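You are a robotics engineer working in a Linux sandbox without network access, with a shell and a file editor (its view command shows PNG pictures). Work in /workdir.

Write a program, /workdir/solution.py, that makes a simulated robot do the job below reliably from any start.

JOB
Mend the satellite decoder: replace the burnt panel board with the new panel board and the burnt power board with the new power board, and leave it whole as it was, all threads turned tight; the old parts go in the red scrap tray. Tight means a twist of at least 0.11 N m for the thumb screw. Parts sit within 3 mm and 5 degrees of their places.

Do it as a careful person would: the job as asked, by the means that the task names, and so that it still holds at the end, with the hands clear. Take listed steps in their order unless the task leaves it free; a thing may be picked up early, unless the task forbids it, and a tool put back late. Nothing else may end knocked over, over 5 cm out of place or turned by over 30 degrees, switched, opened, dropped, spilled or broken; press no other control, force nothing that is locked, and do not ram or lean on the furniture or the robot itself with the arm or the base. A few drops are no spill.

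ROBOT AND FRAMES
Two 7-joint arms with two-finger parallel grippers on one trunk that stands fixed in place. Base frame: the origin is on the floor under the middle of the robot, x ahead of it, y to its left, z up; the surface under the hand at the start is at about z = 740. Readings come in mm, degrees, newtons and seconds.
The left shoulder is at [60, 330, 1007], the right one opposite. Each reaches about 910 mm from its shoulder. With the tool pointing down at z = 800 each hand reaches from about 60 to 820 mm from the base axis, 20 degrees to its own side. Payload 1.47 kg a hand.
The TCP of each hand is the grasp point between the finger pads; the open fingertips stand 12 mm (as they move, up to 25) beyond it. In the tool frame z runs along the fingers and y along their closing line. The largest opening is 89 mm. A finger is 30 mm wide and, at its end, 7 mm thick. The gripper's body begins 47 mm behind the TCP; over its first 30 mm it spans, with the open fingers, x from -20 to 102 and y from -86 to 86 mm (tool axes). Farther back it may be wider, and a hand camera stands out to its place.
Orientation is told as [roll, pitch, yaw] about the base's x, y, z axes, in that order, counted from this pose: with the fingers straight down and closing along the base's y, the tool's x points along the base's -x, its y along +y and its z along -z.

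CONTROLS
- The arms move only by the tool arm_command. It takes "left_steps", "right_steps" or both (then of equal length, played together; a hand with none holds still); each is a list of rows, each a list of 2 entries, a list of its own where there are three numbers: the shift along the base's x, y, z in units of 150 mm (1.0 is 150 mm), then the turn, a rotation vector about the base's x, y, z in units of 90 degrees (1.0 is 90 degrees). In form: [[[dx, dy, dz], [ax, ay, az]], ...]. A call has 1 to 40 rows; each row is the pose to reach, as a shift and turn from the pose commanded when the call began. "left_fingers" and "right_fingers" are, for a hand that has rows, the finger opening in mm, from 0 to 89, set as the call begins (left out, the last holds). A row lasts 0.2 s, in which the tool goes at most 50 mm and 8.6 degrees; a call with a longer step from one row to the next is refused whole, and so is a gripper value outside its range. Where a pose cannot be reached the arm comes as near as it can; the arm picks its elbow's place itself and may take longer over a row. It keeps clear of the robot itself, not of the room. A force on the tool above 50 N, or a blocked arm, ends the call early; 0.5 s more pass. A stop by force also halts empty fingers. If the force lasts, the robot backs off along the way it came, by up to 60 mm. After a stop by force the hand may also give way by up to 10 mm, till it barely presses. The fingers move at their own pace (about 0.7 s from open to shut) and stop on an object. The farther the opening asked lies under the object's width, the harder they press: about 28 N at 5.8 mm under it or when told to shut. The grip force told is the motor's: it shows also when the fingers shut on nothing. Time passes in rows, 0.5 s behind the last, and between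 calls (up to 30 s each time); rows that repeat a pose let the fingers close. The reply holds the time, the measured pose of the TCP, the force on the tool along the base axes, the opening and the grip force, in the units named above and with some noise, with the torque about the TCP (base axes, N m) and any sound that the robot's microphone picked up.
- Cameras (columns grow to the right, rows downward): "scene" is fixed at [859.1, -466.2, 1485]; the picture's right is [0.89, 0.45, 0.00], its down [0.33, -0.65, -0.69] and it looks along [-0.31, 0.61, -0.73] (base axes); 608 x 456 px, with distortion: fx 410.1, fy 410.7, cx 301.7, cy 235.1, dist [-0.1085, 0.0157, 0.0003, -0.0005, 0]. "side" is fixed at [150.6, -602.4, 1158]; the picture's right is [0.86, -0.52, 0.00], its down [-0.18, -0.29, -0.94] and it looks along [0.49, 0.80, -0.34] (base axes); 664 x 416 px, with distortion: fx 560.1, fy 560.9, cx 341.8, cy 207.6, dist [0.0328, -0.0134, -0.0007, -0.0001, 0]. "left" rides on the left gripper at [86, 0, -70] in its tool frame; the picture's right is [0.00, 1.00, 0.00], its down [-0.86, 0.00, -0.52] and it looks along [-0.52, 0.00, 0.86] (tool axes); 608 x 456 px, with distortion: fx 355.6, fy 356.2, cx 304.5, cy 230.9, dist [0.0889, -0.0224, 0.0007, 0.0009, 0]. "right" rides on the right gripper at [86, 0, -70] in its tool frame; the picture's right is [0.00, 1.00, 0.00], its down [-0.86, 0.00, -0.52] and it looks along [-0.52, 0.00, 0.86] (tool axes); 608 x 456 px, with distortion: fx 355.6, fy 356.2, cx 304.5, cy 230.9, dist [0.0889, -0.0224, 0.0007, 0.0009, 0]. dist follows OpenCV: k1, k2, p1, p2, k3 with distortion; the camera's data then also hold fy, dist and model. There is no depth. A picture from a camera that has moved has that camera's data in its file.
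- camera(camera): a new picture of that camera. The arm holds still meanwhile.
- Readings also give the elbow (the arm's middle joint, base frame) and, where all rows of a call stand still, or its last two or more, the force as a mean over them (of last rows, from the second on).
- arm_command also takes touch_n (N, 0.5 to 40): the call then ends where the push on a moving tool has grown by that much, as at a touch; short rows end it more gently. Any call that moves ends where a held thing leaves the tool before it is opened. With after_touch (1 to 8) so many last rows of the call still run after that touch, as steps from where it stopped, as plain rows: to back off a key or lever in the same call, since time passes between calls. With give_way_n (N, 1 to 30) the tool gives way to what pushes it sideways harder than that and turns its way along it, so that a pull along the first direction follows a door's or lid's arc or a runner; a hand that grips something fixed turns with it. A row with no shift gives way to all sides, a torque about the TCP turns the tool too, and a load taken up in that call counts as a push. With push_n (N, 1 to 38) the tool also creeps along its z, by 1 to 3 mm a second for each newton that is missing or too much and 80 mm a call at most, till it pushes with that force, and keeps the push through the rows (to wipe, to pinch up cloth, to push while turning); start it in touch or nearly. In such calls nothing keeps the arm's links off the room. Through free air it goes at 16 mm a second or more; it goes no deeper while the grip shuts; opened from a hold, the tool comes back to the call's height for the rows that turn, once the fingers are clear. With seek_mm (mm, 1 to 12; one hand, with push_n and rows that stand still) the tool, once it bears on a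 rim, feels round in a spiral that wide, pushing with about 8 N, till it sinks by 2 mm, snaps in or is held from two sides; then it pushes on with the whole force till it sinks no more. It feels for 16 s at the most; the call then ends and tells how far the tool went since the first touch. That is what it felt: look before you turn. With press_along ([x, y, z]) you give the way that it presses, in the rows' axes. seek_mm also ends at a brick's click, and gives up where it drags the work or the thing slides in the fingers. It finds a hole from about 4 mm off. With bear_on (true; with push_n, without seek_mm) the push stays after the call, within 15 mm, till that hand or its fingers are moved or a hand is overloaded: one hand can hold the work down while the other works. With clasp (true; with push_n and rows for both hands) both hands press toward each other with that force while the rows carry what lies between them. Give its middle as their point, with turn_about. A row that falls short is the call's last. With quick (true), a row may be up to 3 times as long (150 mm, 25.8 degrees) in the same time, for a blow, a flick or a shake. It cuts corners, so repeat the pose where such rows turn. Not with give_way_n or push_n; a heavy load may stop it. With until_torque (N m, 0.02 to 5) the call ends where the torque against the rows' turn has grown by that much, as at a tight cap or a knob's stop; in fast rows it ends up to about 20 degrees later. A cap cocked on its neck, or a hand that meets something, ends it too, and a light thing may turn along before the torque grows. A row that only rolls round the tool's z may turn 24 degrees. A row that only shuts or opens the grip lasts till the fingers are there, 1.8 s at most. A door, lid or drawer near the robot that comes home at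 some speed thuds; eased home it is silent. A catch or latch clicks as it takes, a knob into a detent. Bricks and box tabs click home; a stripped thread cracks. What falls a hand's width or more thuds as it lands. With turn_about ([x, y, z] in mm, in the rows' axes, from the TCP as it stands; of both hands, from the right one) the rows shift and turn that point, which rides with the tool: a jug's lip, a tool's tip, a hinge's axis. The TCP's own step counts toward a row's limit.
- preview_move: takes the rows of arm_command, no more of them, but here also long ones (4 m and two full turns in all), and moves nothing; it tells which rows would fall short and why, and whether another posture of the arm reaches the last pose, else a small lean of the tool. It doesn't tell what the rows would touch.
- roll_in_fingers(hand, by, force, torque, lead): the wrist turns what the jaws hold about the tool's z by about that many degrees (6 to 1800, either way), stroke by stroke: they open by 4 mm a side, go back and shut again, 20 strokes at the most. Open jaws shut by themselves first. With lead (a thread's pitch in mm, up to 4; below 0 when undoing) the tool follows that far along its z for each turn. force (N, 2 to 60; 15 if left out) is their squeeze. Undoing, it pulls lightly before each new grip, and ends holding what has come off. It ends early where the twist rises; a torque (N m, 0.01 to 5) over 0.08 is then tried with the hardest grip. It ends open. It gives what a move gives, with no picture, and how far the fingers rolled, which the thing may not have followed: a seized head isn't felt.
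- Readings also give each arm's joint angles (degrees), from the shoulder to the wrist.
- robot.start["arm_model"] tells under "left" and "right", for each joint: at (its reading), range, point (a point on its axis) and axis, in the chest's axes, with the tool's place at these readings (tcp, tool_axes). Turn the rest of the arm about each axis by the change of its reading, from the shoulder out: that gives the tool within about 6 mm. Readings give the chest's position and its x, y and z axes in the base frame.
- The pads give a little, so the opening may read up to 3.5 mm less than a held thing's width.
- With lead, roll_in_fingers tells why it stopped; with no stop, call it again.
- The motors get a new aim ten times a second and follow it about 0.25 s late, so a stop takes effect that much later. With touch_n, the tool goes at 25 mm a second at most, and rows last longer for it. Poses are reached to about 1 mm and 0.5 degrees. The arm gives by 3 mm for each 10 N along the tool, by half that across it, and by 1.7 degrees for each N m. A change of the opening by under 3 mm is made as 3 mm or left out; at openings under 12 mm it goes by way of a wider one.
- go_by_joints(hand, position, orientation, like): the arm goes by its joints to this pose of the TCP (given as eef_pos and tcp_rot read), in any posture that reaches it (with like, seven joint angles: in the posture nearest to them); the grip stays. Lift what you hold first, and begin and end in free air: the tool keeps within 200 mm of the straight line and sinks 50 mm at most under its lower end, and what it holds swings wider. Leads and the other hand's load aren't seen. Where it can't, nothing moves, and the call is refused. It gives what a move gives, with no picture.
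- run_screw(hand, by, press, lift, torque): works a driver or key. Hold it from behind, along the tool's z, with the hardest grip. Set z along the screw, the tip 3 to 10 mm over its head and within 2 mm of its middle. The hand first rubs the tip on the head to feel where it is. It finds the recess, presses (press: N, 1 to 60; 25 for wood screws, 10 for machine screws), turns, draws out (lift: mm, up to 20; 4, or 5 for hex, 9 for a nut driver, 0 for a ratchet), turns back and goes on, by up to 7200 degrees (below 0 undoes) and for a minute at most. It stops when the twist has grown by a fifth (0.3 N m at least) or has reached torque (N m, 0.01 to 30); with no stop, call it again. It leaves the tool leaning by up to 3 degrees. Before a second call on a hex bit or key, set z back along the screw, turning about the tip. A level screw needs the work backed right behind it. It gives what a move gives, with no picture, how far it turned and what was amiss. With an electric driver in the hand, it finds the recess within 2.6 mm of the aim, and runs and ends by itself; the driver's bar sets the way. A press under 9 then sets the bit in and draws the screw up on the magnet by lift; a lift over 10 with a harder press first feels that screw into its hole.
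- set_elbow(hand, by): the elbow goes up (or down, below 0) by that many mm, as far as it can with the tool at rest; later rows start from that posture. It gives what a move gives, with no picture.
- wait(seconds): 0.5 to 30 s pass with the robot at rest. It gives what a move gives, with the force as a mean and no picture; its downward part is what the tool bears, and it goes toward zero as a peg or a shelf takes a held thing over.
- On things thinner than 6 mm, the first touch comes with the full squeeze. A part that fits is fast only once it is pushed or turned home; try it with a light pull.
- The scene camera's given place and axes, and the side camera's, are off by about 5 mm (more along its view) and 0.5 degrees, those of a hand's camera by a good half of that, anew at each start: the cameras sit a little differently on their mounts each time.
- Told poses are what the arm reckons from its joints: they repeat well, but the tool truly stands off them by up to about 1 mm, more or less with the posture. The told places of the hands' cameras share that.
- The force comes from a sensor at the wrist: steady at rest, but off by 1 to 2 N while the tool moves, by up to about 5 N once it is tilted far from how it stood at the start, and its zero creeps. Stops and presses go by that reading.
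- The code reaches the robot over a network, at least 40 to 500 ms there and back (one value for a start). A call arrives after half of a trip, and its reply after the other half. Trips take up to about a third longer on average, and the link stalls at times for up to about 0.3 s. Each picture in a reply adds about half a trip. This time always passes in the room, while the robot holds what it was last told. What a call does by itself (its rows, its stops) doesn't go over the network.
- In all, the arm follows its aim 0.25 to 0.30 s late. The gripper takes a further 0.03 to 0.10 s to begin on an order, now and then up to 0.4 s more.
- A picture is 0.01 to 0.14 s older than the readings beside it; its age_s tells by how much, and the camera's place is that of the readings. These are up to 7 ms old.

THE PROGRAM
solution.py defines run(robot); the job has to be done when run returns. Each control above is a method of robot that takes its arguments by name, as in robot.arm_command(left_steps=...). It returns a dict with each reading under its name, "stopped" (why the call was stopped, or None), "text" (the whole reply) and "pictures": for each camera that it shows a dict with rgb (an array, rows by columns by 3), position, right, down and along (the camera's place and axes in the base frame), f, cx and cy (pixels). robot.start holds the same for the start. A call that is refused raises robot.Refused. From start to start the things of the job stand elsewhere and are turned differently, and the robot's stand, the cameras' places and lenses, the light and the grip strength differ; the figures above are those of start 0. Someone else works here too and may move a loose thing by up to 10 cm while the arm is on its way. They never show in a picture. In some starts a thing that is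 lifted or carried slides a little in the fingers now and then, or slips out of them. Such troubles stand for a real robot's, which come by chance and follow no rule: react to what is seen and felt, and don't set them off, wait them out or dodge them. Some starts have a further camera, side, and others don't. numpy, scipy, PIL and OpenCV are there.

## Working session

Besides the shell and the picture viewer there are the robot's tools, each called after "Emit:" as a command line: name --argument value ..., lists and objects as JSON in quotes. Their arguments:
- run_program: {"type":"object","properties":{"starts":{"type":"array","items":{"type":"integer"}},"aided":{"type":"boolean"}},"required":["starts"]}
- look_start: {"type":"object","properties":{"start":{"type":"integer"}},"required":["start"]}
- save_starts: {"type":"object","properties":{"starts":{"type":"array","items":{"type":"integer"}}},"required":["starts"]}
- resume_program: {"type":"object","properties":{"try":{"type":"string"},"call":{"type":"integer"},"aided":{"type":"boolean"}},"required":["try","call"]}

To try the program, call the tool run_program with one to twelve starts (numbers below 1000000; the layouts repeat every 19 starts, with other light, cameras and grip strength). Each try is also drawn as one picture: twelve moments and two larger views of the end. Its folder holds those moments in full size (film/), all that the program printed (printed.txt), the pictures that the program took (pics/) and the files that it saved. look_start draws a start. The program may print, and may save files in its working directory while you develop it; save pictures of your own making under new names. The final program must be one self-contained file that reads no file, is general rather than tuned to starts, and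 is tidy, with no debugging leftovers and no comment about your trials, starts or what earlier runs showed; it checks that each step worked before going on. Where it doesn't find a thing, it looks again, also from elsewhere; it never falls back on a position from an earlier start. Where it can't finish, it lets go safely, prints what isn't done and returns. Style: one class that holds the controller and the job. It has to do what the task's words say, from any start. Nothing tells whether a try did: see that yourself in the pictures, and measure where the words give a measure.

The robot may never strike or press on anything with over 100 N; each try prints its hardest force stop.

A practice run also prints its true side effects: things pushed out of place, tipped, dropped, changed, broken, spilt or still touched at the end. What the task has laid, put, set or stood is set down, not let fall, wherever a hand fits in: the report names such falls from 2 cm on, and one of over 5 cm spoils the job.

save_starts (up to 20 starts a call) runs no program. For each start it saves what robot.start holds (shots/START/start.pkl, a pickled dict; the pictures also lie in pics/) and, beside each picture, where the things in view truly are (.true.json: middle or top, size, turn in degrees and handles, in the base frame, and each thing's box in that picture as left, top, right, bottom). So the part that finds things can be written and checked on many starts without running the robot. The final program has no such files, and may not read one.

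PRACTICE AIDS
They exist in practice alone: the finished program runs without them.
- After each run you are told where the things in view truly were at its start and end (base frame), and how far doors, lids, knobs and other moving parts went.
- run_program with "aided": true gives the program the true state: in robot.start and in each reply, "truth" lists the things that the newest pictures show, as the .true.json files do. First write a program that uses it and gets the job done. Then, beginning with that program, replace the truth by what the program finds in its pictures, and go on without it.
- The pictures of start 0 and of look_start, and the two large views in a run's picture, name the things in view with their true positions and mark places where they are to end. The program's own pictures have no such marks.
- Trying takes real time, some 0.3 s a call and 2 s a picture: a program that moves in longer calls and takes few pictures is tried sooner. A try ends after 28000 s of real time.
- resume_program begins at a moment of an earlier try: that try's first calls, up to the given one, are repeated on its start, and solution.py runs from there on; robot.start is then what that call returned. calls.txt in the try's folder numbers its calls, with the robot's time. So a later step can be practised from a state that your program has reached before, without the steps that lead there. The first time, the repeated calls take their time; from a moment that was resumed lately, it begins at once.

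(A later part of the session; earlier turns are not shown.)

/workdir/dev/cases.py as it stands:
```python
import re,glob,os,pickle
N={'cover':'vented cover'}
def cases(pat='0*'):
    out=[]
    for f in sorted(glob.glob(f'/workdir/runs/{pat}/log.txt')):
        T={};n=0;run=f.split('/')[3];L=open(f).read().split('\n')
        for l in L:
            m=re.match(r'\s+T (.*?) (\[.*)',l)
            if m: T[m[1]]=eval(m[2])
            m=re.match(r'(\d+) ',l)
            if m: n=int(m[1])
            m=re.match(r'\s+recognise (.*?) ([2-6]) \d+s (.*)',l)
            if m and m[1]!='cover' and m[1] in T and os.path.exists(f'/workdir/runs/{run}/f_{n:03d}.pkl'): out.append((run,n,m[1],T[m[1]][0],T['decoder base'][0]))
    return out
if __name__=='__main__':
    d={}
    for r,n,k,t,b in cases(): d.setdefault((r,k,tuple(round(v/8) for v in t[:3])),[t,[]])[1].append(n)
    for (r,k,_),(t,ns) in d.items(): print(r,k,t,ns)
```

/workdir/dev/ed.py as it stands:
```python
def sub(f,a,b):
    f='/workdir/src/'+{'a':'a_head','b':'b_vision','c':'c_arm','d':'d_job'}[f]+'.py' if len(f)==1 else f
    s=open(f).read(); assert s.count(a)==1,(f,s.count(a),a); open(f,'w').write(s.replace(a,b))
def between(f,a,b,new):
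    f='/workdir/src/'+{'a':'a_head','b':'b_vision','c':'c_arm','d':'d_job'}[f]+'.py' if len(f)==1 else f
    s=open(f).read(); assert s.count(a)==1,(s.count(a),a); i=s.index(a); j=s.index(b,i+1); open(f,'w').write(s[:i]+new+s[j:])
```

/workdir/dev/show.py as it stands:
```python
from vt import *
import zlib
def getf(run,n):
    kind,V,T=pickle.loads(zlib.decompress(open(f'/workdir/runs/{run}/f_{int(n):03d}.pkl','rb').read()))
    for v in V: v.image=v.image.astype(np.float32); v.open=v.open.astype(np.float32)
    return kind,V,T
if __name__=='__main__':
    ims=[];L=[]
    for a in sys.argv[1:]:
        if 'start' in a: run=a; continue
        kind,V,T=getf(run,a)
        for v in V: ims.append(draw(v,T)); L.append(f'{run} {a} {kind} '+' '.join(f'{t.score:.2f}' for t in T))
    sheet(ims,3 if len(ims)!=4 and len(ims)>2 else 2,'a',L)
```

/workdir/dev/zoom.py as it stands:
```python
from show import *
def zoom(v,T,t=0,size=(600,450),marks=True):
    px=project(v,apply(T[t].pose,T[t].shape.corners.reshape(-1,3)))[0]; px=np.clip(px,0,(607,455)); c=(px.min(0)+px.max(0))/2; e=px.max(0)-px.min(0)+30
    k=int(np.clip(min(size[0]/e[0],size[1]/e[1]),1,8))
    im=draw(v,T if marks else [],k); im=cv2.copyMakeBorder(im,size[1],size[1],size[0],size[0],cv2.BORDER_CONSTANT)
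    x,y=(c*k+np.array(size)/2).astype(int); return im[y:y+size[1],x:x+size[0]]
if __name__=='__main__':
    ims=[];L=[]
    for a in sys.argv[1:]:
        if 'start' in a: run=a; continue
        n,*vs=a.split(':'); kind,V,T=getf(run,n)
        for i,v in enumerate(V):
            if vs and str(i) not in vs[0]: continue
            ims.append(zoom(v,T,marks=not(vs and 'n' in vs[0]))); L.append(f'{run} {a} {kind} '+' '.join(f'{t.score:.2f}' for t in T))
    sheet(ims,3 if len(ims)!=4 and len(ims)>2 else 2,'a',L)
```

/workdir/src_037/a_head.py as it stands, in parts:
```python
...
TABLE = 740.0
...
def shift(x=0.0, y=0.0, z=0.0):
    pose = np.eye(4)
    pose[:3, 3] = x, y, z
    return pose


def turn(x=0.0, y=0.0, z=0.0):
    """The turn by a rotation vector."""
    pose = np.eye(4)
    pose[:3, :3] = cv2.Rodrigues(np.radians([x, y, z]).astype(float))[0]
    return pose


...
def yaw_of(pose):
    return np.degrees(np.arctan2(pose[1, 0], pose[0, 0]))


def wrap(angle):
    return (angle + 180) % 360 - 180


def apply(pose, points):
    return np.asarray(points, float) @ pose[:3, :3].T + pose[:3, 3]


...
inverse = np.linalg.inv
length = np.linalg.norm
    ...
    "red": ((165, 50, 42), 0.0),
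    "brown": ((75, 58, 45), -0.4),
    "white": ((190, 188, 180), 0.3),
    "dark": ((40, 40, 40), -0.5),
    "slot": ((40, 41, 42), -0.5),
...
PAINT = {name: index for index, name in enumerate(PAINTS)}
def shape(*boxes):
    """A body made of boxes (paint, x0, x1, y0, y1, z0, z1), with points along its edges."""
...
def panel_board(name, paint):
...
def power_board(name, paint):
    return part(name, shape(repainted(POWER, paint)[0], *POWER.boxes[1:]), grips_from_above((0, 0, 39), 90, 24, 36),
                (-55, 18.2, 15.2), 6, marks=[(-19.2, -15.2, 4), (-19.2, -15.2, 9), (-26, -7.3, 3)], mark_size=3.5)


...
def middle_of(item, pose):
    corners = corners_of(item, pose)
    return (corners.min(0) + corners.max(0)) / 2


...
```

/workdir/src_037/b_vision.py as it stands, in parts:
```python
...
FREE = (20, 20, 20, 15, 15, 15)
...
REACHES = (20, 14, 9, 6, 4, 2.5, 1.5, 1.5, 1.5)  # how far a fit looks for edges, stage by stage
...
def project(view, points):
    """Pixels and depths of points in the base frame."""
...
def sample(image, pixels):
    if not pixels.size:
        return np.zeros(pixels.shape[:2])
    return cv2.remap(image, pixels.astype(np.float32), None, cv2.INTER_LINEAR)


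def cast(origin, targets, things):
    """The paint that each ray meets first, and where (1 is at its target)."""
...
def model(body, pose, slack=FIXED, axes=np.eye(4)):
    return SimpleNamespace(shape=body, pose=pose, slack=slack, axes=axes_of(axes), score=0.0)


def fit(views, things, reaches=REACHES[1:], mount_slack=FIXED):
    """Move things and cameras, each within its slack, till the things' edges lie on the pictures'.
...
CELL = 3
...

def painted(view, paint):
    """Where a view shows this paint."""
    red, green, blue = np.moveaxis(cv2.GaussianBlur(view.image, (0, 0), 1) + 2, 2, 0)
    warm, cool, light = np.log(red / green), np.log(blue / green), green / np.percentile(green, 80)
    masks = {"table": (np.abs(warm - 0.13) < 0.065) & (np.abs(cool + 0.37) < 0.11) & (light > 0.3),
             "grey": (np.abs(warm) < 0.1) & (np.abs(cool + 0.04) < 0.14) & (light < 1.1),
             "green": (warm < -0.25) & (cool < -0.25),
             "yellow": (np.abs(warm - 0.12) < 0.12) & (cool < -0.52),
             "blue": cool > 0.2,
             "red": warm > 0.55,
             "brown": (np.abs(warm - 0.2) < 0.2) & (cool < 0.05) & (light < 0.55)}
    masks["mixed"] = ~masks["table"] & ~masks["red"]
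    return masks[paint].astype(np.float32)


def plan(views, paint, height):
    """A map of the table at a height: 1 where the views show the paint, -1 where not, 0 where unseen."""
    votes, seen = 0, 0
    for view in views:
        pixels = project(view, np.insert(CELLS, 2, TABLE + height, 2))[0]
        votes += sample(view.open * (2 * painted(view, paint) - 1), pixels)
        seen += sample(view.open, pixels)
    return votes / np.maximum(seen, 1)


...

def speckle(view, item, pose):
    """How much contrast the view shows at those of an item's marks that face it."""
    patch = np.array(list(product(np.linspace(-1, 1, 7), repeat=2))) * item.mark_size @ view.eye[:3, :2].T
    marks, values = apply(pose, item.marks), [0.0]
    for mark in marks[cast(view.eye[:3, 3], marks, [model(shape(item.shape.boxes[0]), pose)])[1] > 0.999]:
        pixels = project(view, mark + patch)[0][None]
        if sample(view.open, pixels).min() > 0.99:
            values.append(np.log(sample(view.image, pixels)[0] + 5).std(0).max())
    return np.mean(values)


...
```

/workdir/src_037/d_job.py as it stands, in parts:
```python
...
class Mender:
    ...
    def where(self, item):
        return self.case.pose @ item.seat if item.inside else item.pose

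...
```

View /workdir/v/a.png

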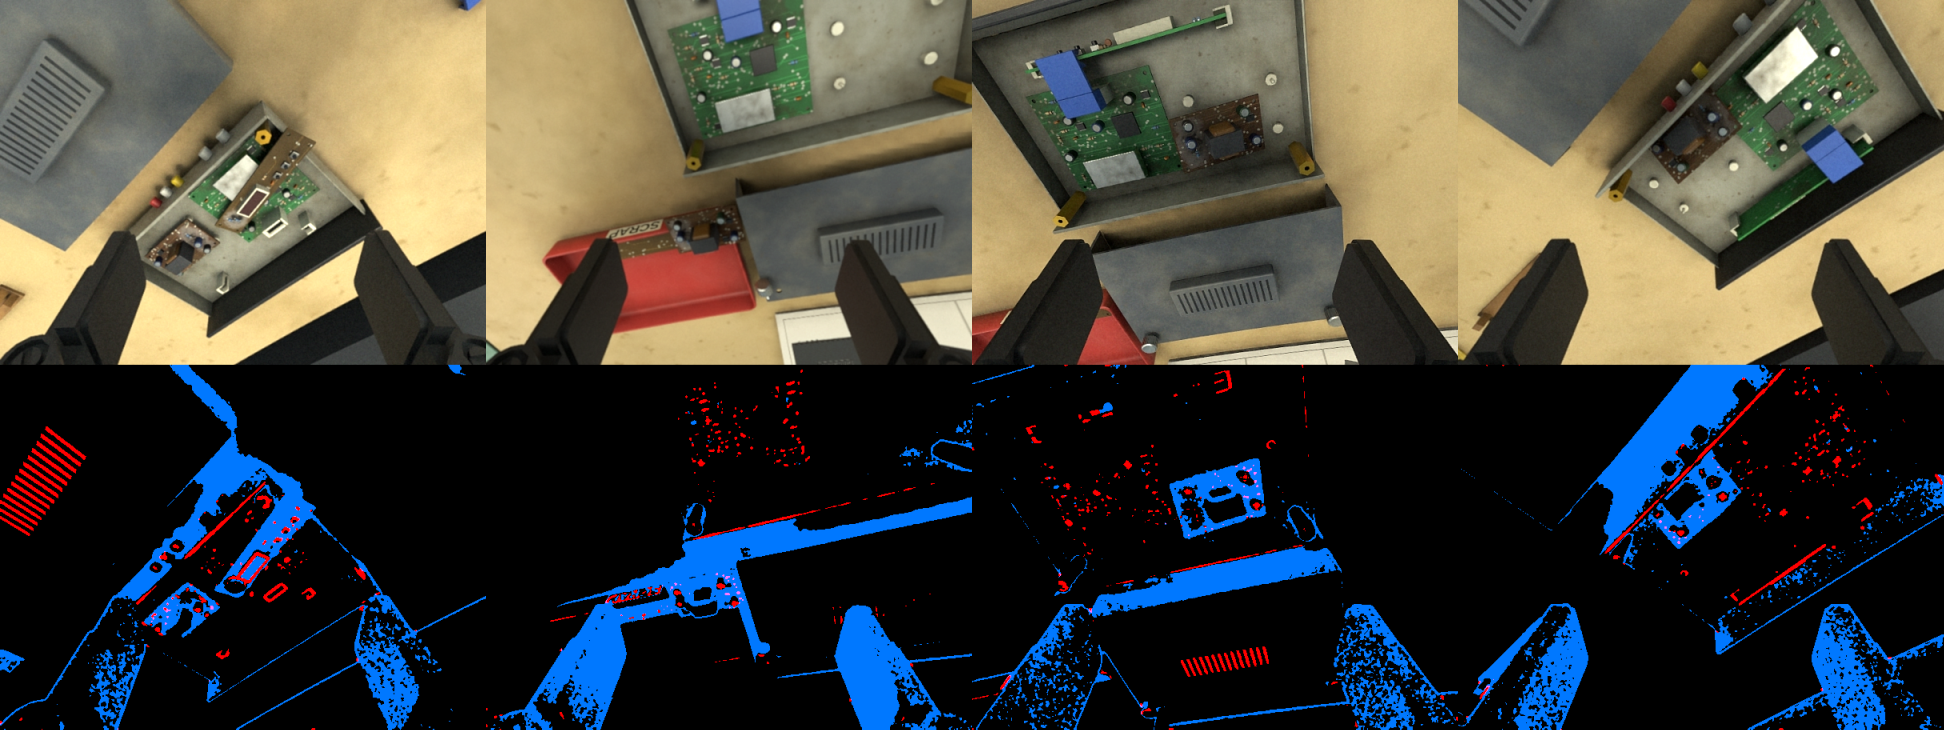

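```bash
cd /workdir && cat > /tmp/e.py <<'E'
from ed import *
between('b','def painted(view, paint):','def plan(','''def painted(view, paint):
    """How surely each pixel of a view shows this paint, from 0 to 1."""
    red, green, blue = np.moveaxis(cv2.GaussianBlur(view.image, (0, 0), 1) + 2, 2, 0)
    warm, cool, light = np.log(red / green), np.log(blue / green), green / np.percentile(green, 80)
    masks = {"table": (np.abs(warm - 0.13) < 0.065) & (np.abs(cool + 0.37) < 0.11) & (light > 0.3),
             "grey": (np.abs(warm) < 0.1) & (np.abs(cool + 0.04) < 0.14) & (light < 1.1),
             "green": (warm < -0.25) & (cool < -0.25),
             "yellow": (np.abs(warm - 0.12) < 0.12) & (cool < -0.52),
             "blue": cool > 0.2,
             "red": warm > 0.55,
             "brown": (np.abs(warm - 0.24) < 0.21) & (warm - cool > 0.13) & (light < 0.62)}
    masks["mixed"] = ~masks["table"] & ~masks["red"]
    mask = masks[paint].astype(np.float32)
    if paint == "brown":  # only its specks of solder tell a burnt board from a shadow on the table
        specks = (blue > 1.2 * ndimage.grey_opening(blue, 7) + 6) & (cv2.blur(mask, (15, 15)) > 0.62)
        mask = ndimage.grey_closing(mask, 9) * np.where(ndimage.distance_transform_edt(~specks) < 18, 1, 0.45)
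    return mask


''')
between('b','def speckle(','def speckle2(' if 0 else '    """How much contrast','''def face_of(item):
    """Points on a board and just beside it, and weights that give its mean less that of its surroundings."""
    low, high = item.shape.low[0], item.shape.high[0]
    points = np.array(list(product(*[[a - 6, *np.linspace(a + 3, b - 3, int((b - a) / 8)), b + 6] if b - a > 2 else [b]
                                     for a, b in zip(low, high)])))
    on = ((points >= low) & (points <= high)).all(1)
    return points, np.where(on, 1 / on.sum(), -0.5 / (~on).sum())


def votes_for(views, paint, points, scenery):
    """Whether the views show a paint at these points, from -1 to 1; it counts for little if the scenery has it too."""
    votes, seen = -0.5, 1
    for view in views:
        pixels = project(view, points)[0]
        behind, depth = np.reshape(cast(view.eye[:3, 3], points.reshape(-1, 3), scenery), (2, *pixels.shape[:2]))
        visible = sample(view.open, pixels) * (depth > 0.985)
        votes += visible * (np.where(behind == PAINT[paint], 1, 2) * sample(painted(view, paint), pixels) - 1)
        seen += visible
    return votes / seen


def strewn(views, item, near, scenery):
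    """Poses round a point, however tilted, at which a board covers a patch of its paint in all the views."""
    space = np.mgrid[-120:120:CELL, -120:120:CELL, -3:87:CELL].transpose(1, 2, 3, 0) + (*near[:2], TABLE)
    votes = votes_for(views, item.paint, space.reshape(len(space), -1, 3), scenery).reshape(space.shape[:3])
    votes, (points, weights) = ndimage.gaussian_filter(votes, 0.7), face_of(item)
    lying = item.rests[0] @ shift(*-points.mean(0))

    def match(guesses):
        turned = Rotation.from_euler("xyz", guesses[:, 3:], degrees=True).as_matrix() @ apply(lying, points).T
        cells = (turned + (guesses[:, :3] - space[0, 0, 0])[..., None]).swapaxes(0, 1) / CELL
        return ndimage.map_coordinates(votes, cells, order=1, cval=-0.5) @ weights

    random = np.random.default_rng(0)
    places = random.choice(space.reshape(-1, 3)[np.argsort(votes, None)[-6000:]], 20000)
    guesses = np.c_[places, random.normal(0, (35, 15, 360), places.shape)]
    guesses = guesses[np.argsort(match(guesses))[-400:]]
    for scale in np.linspace(1.5, 0.2, 80):
        tries = guesses + scale * random.normal(0, (3, 3, 3, 8, 4, 3), guesses.shape)
        guesses = np.where((match(tries) > match(guesses))[:, None], tries, guesses)
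    matches = match(guesses)
    for _ in range(3):
        best = guesses[matches.argmax()]
        matches[length(guesses[:, :3] - best[:3], axis=1) < 25] -= 1
        for face in (0, 180):
            yield shift(*best[:3]) @ turn(z=best[5]) @ turn(y=best[4]) @ turn(x=best[3] + face) @ lying


def speckle(view, item, pose):
''')
E
PYTHONPATH=$PYTHONPATH:/workdir/dev python /tmp/e.py && cd dev && cat > t28.py <<'E'
from t9 import *
from cases import cases
ITEM={'new panel board':panel_board('','green'),'burnt panel board':panel_board('','brown'),'new power board':power_board('','yellow'),'burnt power board':power_board('','brown')}
def region(V,it,P,S):
    p,w=face_of(it); return votes_for(V,it.paint,apply(P,p)[None],S)[0]@w
def chosen():
    seen={}
    for r,n,k,t,b in cases():
        if len(sys.argv)>1 and not any(a in f'{r}:{n}' for a in sys.argv[1:]): continue
        _,V,T=getf(r,n)
        if length(T[0].starts[0][:2,3]-t[:2])>110: continue
        key=(r,k,tuple(round(v/20) for v in t[:3])); seen[key]=seen.get(key,0)+1
        if seen[key]<3: yield r,n,k,t,V,T
if __name__=='__main__':
    for r,n,k,t,V,T in chosen():
        it=ITEM[k]
        t0=time.time(); out=list(strewn(V,it,T[0].starts[0][:3,3],T[0].scenery))[::2]; t1=time.time()
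        print(r,n,k,t[2:],f'old {T[0].score:.2f} {length(middle_of(it,T[0].pose)-t[:3]):.0f} aim {length(T[0].starts[0][:2,3]-t[:2]):.0f}',' | '.join(f'{region(V,it,P,T[0].scenery):.2f} d{length(middle_of(it,P)-t[:3]):.0f}' for P in out),f'{t1-t0:.1f}s')
E
python t28.py
```

```text
029_start1 190 new panel board (765.0, -91.0, 4) old 0.98 48 aim 2 0.71 d8 | 0.33 d29 | 0.30 d31 3.1s
029_start1 206 new panel board (765.0, -91.0, 3) old 0.79 47 aim 43 0.77 d3 | 0.53 d28 | 0.46 d28 3.0s
029_start3 170 new panel board (758.0, -92.0, 90) old 1.00 2 aim 11 0.98 d2 | 0.67 d29 | 0.61 d28 3.0s
029_start3 186 new panel board (758.0, -92.0, 90) old 1.00 2 aim 3 1.00 d2 | 0.68 d24 | 0.60 d26 2.9s
029_start3 266 new panel board (758.0, -89.0, 89) old 1.00 2 aim 3 0.94 d1 | 0.56 d26 | 0.94 d1 2.9s
029_start33 169 new panel board (744.0, 16.0, 90) old 0.99 1 aim 50 1.05 d1 | 0.73 d28 | 0.69 d26 3.0s
029_start34 189 new panel board (757.0, -89.0, 93) old 0.97 2 aim 11 0.99 d1 | 0.66 d25 | 0.60 d28 3.1s
029_start34 205 new panel board (757.0, -89.0, 93) old 0.98 2 aim 2 0.98 d3 | 0.62 d28 | 0.98 d3 2.8s
029_start4 173 new panel board (755.0, -113.0, 87) old 1.00 2 aim 27 1.01 d1 | 0.71 d26 | 0.68 d26 4.0s
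029_start5 189 new panel board (766.0, -79.0, 68) old 1.00 3 aim 13 1.03 d1 | 0.72 d29 | 0.55 d24 3.8s
029_start5 239 new panel board (759.0, -85.0, 89) old 1.00 3 aim 17 1.04 d1 | 0.68 d28 | 0.64 d34 3.6s
029_start5 255 new panel board (759.0, -85.0, 89) old 1.00 3 aim 1 1.05 d2 | 0.70 d26 | 0.42 d37 3.0s
030_start34 189 new panel board (757.0, -89.0, 93) old 0.98 2 aim 11 0.98 d0 | 0.57 d34 | 0.98 d0 3.2s
030_start34 209 new panel board (751.0, -107.0, 90) old 0.99 3 aim 15 0.93 d2 | 0.66 d26 | 0.62 d26 3.1s
031_start11 223 burnt power board (768.0, -93.0, 15) old 0.71 4 aim 4 0.60 d5 | 0.38 d20 | 0.32 d71 3.1s
031_start11 263 new power board (752.0, -91.0, 0) old 0.89 1 aim 36 0.57 d1 | 0.41 d21 | 0.57 d1 3.1s
031_start33 238 burnt power board (767.0, -90.0, 25) old 0.77 4 aim 13 0.69 d9 | 0.40 d39 | 0.31 d19 3.1s
031_start33 260 burnt power board (769.0, -88.0, 18) old 0.79 5 aim 11 0.69 d24 | 0.41 d43 | 0.44 d39 3.0s
031_start34 347 new power board (762.0, -70.0, 123) old 0.55 5 aim 62 0.66 d7 | 0.66 d7 | 0.66 d7 2.8s
031_start34 361 new power board (762.0, -70.0, 123) old 0.50 23 aim 7 0.91 d7 | 0.91 d7 | 0.91 d7 2.9s
031_start8 456 burnt power board (780.0, -90.0, 0) old 0.54 106 aim 94 0.55 d17 | 0.51 d32 | 0.35 d35 3.0s
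037_start42 138 burnt panel board (766.0, -75.0, 83) old 0.91 76 aim 54 0.68 d6 | 0.56 d28 | 0.47 d38 3.1s
037_start42 144 burnt panel board (766.0, -75.0, 83) old 0.83 93 aim 72 0.85 d6 | 0.65 d27 | 0.55 d25 3.2s
037_start53 237 new power board (766.0, -90.0, 0) old 0.99 1 aim 1 0.55 d4 | 0.26 d22 | 0.55 d4 3.2s
037_start63 231 new power board (752.0, -13.0, 0) old 0.90 1 aim 12 0.58 d1 | 0.38 d20 | 0.15 d14 3.1s
```

```bash
cd /workdir/dev && cat > t29.py <<'E'
from t28 import *
def err(it,P,t): return f'd{length(middle_of(it,P)-t[:3]):.0f} y{wrap(yaw_of(P)-t[3]):.0f} t{np.degrees(np.arccos(P[2,2]))-t[4]:.0f}'
if __name__=='__main__':
  for r,n,k,t,V,T in chosen():
    it=ITEM[k]; S=T[0].scenery; R=[]; t0=time.time()
    for pose,yaw in product(list(strewn(V,it,T[0].starts[0][:3,3],S))[:4],(0,180)):
        middle = shift(*middle_of(it, pose)); pose = middle @ turn(z=yaw) @ inverse(middle) @ pose if 0 else pose@inverse(it.rests[0])@turn(z=yaw)@it.rests[0]
        m=model(it.shape,pose,FREE); fit(V,[m,*S],REACHES[2:])
        R.append((m.score,region(V,it,m.pose,S),np.mean([speckle(v,it,m.pose) for v in V]),err(it,m.pose,t)))
    R.sort(key=lambda a:-(a[0]+a[1]+2*a[2]))
    print(r,n,k[:9],' | '.join(f'{a:.2f} {b:.2f} {c:.2f} {e}' for a,b,c,e in R[:4]),f'{time.time()-t0:.0f}s')
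E
python t29.py
```

```text
029_start1 190 new panel 0.95 0.66 0.28 d1 y0 t-0 | 0.93 0.66 0.17 d1 y-180 t172 | 0.79 0.56 0.19 d6 y-0 t172 | 0.78 0.57 0.18 d6 y-180 t-0 6s
029_start1 206 new panel 0.96 0.80 0.31 d1 y0 t1 | 0.97 0.80 0.13 d1 y-180 t173 | 0.85 0.54 0.19 d7 y-180 t11 | 0.84 0.54 0.19 d7 y0 t163 6s
029_start3 170 new panel 1.00 0.98 0.24 d2 y-0 t-1 | 1.00 0.98 0.08 d4 y-0 t1 | 1.00 0.98 0.07 d6 y180 t-1 | 1.00 0.98 0.05 d4 y180 t1 6s
029_start3 186 new panel 1.00 0.99 0.24 d2 y0 t-1 | 1.00 1.00 0.08 d4 y0 t1 | 1.00 1.00 0.07 d6 y-180 t-1 | 1.00 0.99 0.05 d4 y-180 t1 6s
029_start3 266 new panel 1.00 0.91 0.24 d2 y0 t-0 | 1.00 0.92 0.08 d4 y0 t2 | 1.00 0.92 0.08 d6 y-180 t-0 | 1.00 0.91 0.05 d3 y-180 t2 6s
029_start33 169 new panel 0.99 1.05 0.25 d1 y0 t-0 | 0.99 1.05 0.11 d7 y-180 t-0 | 0.99 1.05 0.06 d7 y0 t-0 | 0.99 1.05 0.04 d1 y-180 t0 6s
029_start34 189 new panel 0.97 0.87 0.21 d2 y-0 t0 | 0.97 0.88 0.09 d4 y-0 t-6 | 0.97 0.88 0.08 d5 y180 t0 | 0.97 0.87 0.08 d3 y180 t-6 6s
029_start34 205 new panel 0.97 0.86 0.22 d2 y-1 t0 | 0.97 0.87 0.10 d4 y-1 t-6 | 0.97 0.87 0.09 d5 y179 t0 | 0.97 0.86 0.09 d3 y179 t-6 6s
029_start4 173 new panel 1.00 1.01 0.22 d2 y-1 t-1 | 1.00 1.01 0.07 d6 y179 t-1 | 1.00 1.01 0.06 d5 y-1 t7 | 1.00 1.01 0.04 d2 y179 t7 6s
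029_start5 189 new panel 1.00 1.05 0.21 d3 y-0 t-1 | 1.00 1.05 0.10 d3 y180 t-0 | 1.00 1.05 0.07 d3 y-0 t44 | 1.00 1.05 0.04 d3 y180 t44 6s
029_start5 239 new panel 1.00 1.05 0.21 d3 y-0 t-1 | 1.00 1.05 0.08 d3 y180 t-0 | 1.00 1.05 0.05 d4 y-0 t3 | 1.00 1.05 0.03 d2 y180 t3 6s
029_start5 255 new panel 1.00 1.05 0.20 d3 y-1 t-1 | 1.00 1.05 0.09 d3 y179 t-1 | 1.00 1.05 0.04 d4 y-1 t3 | 1.00 1.05 0.03 d2 y179 t3 6s
030_start34 189 new panel 0.98 0.88 0.21 d2 y-0 t-0 | 0.98 0.89 0.09 d4 y-0 t-6 | 0.98 0.89 0.08 d5 y180 t-0 | 0.98 0.88 0.08 d3 y180 t-6 6s
030_start34 209 new panel 0.99 0.91 0.24 d2 y0 t-1 | 0.99 0.92 0.08 d7 y-180 t-1 | 0.99 0.92 0.06 d7 y0 t1 | 0.99 0.91 0.05 d2 y-180 t1 6s
031_start11 223 burnt pow 0.70 0.55 0.37 d4 y0 t0 | 0.71 0.55 0.18 d5 y180 t0 | 0.78 0.54 0.00 d18 y-0 t150 | 0.78 0.54 0.00 d19 y180 t150 7s
031_start11 263 new power 0.89 0.48 0.46 d1 y0 t0 | 0.84 0.46 0.15 d1 y-180 t0 | 0.44 0.40 0.26 d24 y129 t71 | 0.44 0.33 0.28 d26 y-49 t71 6s
031_start33 238 burnt pow 0.51 0.62 0.26 d17 y161 t53 | 0.57 0.61 0.16 d19 y-19 t61 | 0.51 0.42 0.26 d5 y-13 t53 | 0.56 0.29 0.30 d33 y-63 t62 7s
031_start33 260 burnt pow 0.61 0.54 0.31 d23 y5 t63 | 0.57 0.60 0.18 d9 y-178 t81 | 0.61 0.50 0.19 d22 y-178 t67 | 0.56 0.42 0.19 d44 y40 t73 7s
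031_start34 347 new power 0.91 0.79 0.40 d8 y-0 t-1 | 0.91 0.79 0.40 d8 y-0 t-1 | 0.90 0.79 0.12 d8 y180 t-1 | 0.90 0.79 0.12 d8 y180 t-1 6s
031_start34 361 new power 0.99 0.91 0.24 d8 y-0 t-0 | 0.99 0.91 0.24 d8 y-0 t-0 | 0.78 0.94 0.15 d11 y-0 t-66 | 0.78 0.94 0.15 d11 y-0 t-66 6s
031_start8 456 burnt pow 0.54 0.46 0.25 d27 y-90 t53 | 0.56 0.45 0.21 d28 y90 t54 | 0.51 0.51 0.20 d11 y-15 t90 | 0.42 0.53 0.24 d21 y-17 t90 7s
037_start42 138 burnt pan 0.67 0.69 0.37 d2 y0 t1 | 0.68 0.67 0.23 d5 y0 t13 | 0.68 0.68 0.16 d2 y-180 t13 | 0.68 0.67 0.16 d5 y-180 t1 7s
037_start42 144 burnt pan 0.66 0.83 0.36 d2 y-2 t-2 | 0.67 0.82 0.23 d3 y-2 t16 | 0.66 0.83 0.18 d3 y178 t16 | 0.66 0.82 0.19 d4 y178 t-2 7s
037_start53 237 new power 0.99 0.55 0.45 d1 y-0 t0 | 0.97 0.55 0.14 d1 y180 t0 | 0.99 0.57 0.00 d21 y-0 t180 | 0.99 0.56 0.00 d21 y180 t180 6s
037_start63 231 new power 0.91 0.58 0.44 d1 y-0 t1 | 0.89 0.57 0.14 d1 y180 t1 | 0.90 0.59 0.00 d21 y180 t180 | 0.90 0.58 0.00 d21 y-0 t180 6s
```

```bash
cd /workdir/dev && python zoom.py 031_start33 238 031_start11 223
```

```text
(no output)
```

View /workdir/v/a.png

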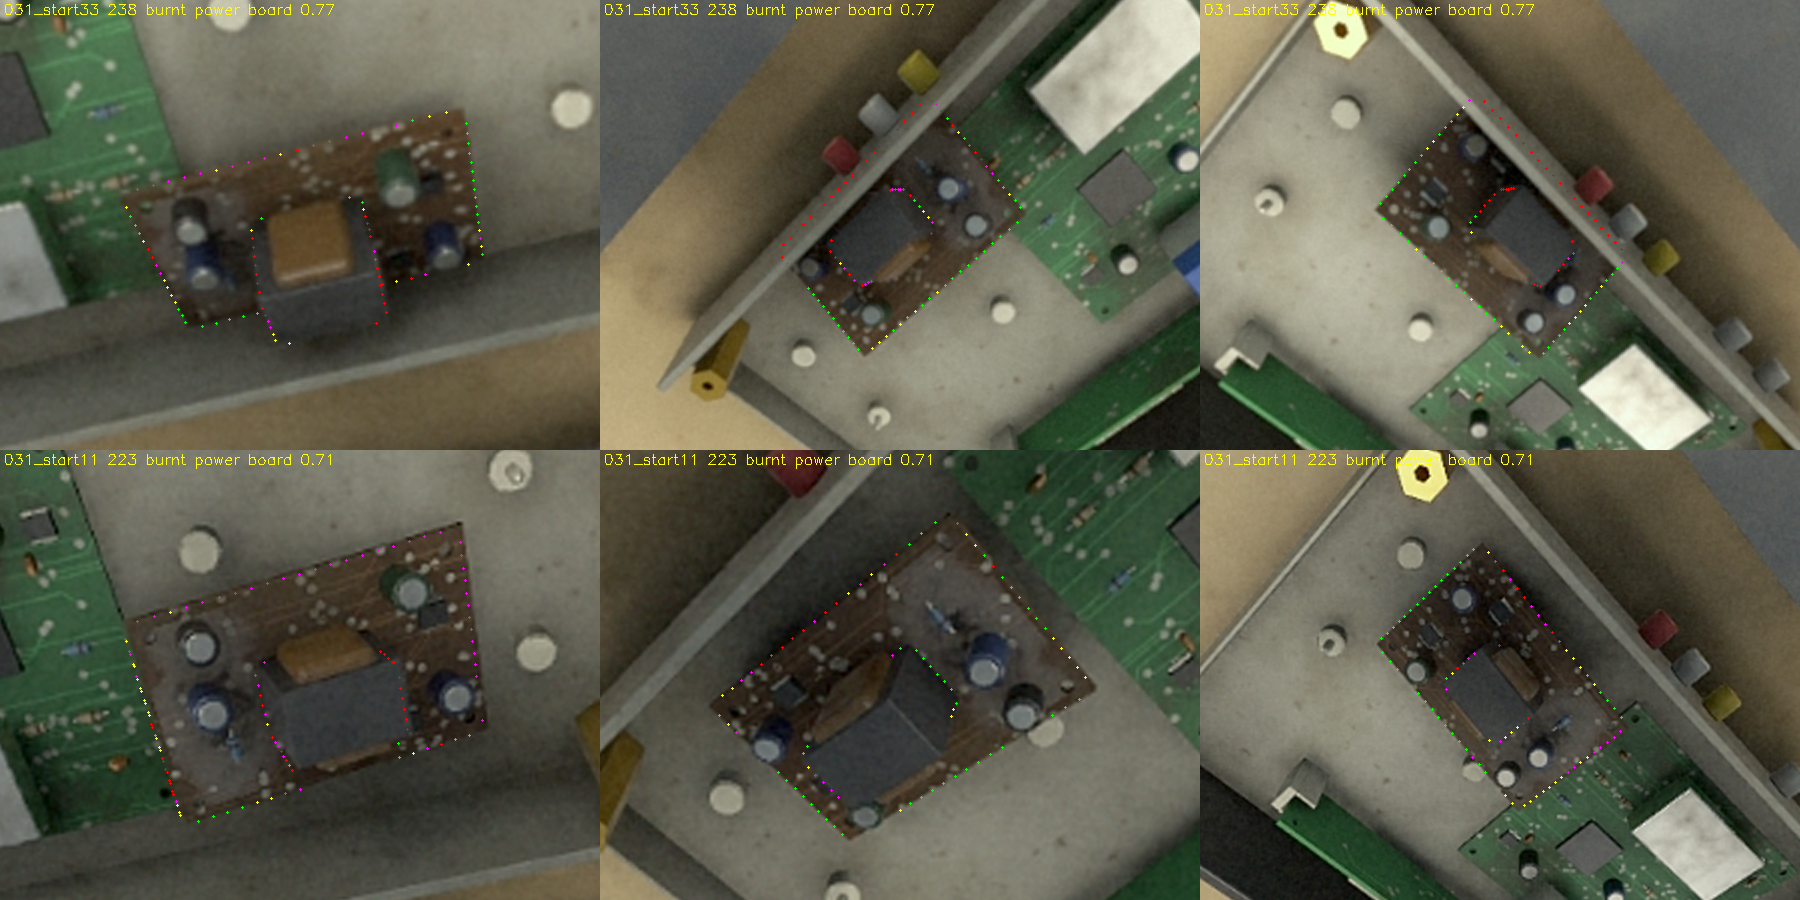

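```bash
cd /workdir && cat > /tmp/e.py <<'E'
from ed import *
sub('a','"brown": ((75, 58, 45), -0.4),','"brown": ((75, 58, 45), -0.25),')
sub('a','"dark": ((40, 40, 40), -0.5),','"dark": ((40, 40, 40), -0.25),')
sub('b','''    on = ((points >= low) & (points <= high)).all(1)
''','''    points = points[np.abs(points[:, :2]).max(1) > 15]  # larger parts hide the middle
    on = ((points >= low) & (points <= high)).all(1)
''')
sub('b','''        return ndimage.map_coordinates(votes, cells, order=1, cval=-0.5) @ weights
''','''        return ndimage.map_coordinates(votes, cells, order=1, cval=-0.5) @ weights - length(guesses[:, 3:5], axis=1) / 600
''')
E
PYTHONPATH=$PYTHONPATH:/workdir/dev python /tmp/e.py && cd dev && python t29.py 031_ 037_ 029_start1:
```

```text
029_start1 190 new panel 0.95 0.65 0.28 d1 y0 t-0 | 0.93 0.66 0.17 d1 y-180 t172 | 0.79 0.58 0.19 d6 y-0 t172 | 0.80 0.58 0.18 d6 y-180 t-0 6s
029_start1 206 new panel 0.96 0.80 0.30 d1 y0 t1 | 0.97 0.79 0.13 d1 y-180 t173 | 0.85 0.52 0.19 d7 y-180 t11 | 0.84 0.52 0.19 d7 y0 t163 6s
031_start11 223 burnt pow 0.76 0.66 0.37 d5 y1 t-0 | 0.71 0.64 0.18 d5 y180 t0 | 0.81 0.67 0.00 d18 y180 t149 | 0.78 0.63 0.00 d19 y-0 t150 6s
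031_start11 263 new power 0.89 0.55 0.46 d1 y0 t0 | 0.84 0.52 0.15 d1 y-180 t0 | 0.81 0.52 0.00 d22 y0 t180 | 0.81 0.52 0.00 d22 y-180 t180 6s
031_start33 238 burnt pow 0.74 0.37 0.37 d5 y-0 t-0 | 0.73 0.37 0.30 d3 y180 t-1 | 0.57 0.38 0.31 d20 y88 t1 | 0.95 0.41 0.00 d16 y-1 t131 7s
031_start33 260 burnt pow 0.79 0.70 0.33 d5 y0 t-0 | 0.79 0.71 0.15 d5 y180 t-1 | 0.85 0.67 0.00 d18 y-0 t145 | 0.85 0.67 0.00 d18 y180 t145 7s
031_start34 347 new power 0.91 0.75 0.40 d8 y-0 t-1 | 0.90 0.75 0.12 d8 y180 t-1 | 0.72 0.57 0.20 d12 y-0 t-67 | 0.73 0.57 0.17 d13 y180 t-67 6s
031_start34 361 new power 0.99 0.90 0.24 d8 y-0 t-0 | 0.76 0.92 0.15 d11 y-0 t-66 | 0.76 0.93 0.13 d12 y180 t-66 | 0.99 0.90 0.00 d8 y180 t-0 7s
031_start8 456 burnt pow 0.46 0.40 0.31 d28 y-83 t43 | 0.43 0.34 0.20 d27 y104 t31 | 0.46 0.40 0.12 d58 y-3 t31 | 0.47 0.44 0.09 d52 y178 t27 7s
037_start42 138 burnt pan 0.72 0.62 0.37 d2 y0 t2 | 0.73 0.60 0.23 d5 y0 t13 | 0.73 0.60 0.16 d5 y-180 t1 | 0.70 0.62 0.16 d2 y-180 t13 7s
037_start42 144 burnt pan 0.69 0.78 0.36 d2 y-1 t-0 | 0.68 0.76 0.23 d3 y-1 t14 | 0.68 0.78 0.17 d3 y178 t14 | 0.68 0.76 0.18 d4 y179 t-0 7s
037_start53 237 new power 0.99 0.62 0.45 d1 y-0 t0 | 0.97 0.61 0.14 d1 y180 t0 | 0.99 0.63 0.00 d21 y-0 t180 | 0.99 0.62 0.00 d21 y180 t180 7s
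037_start63 231 new power 0.91 0.69 0.44 d1 y-0 t1 | 0.89 0.68 0.14 d1 y180 t1 | 0.90 0.70 0.00 d21 y180 t180 | 0.90 0.70 0.00 d21 y-0 t180 6s
```

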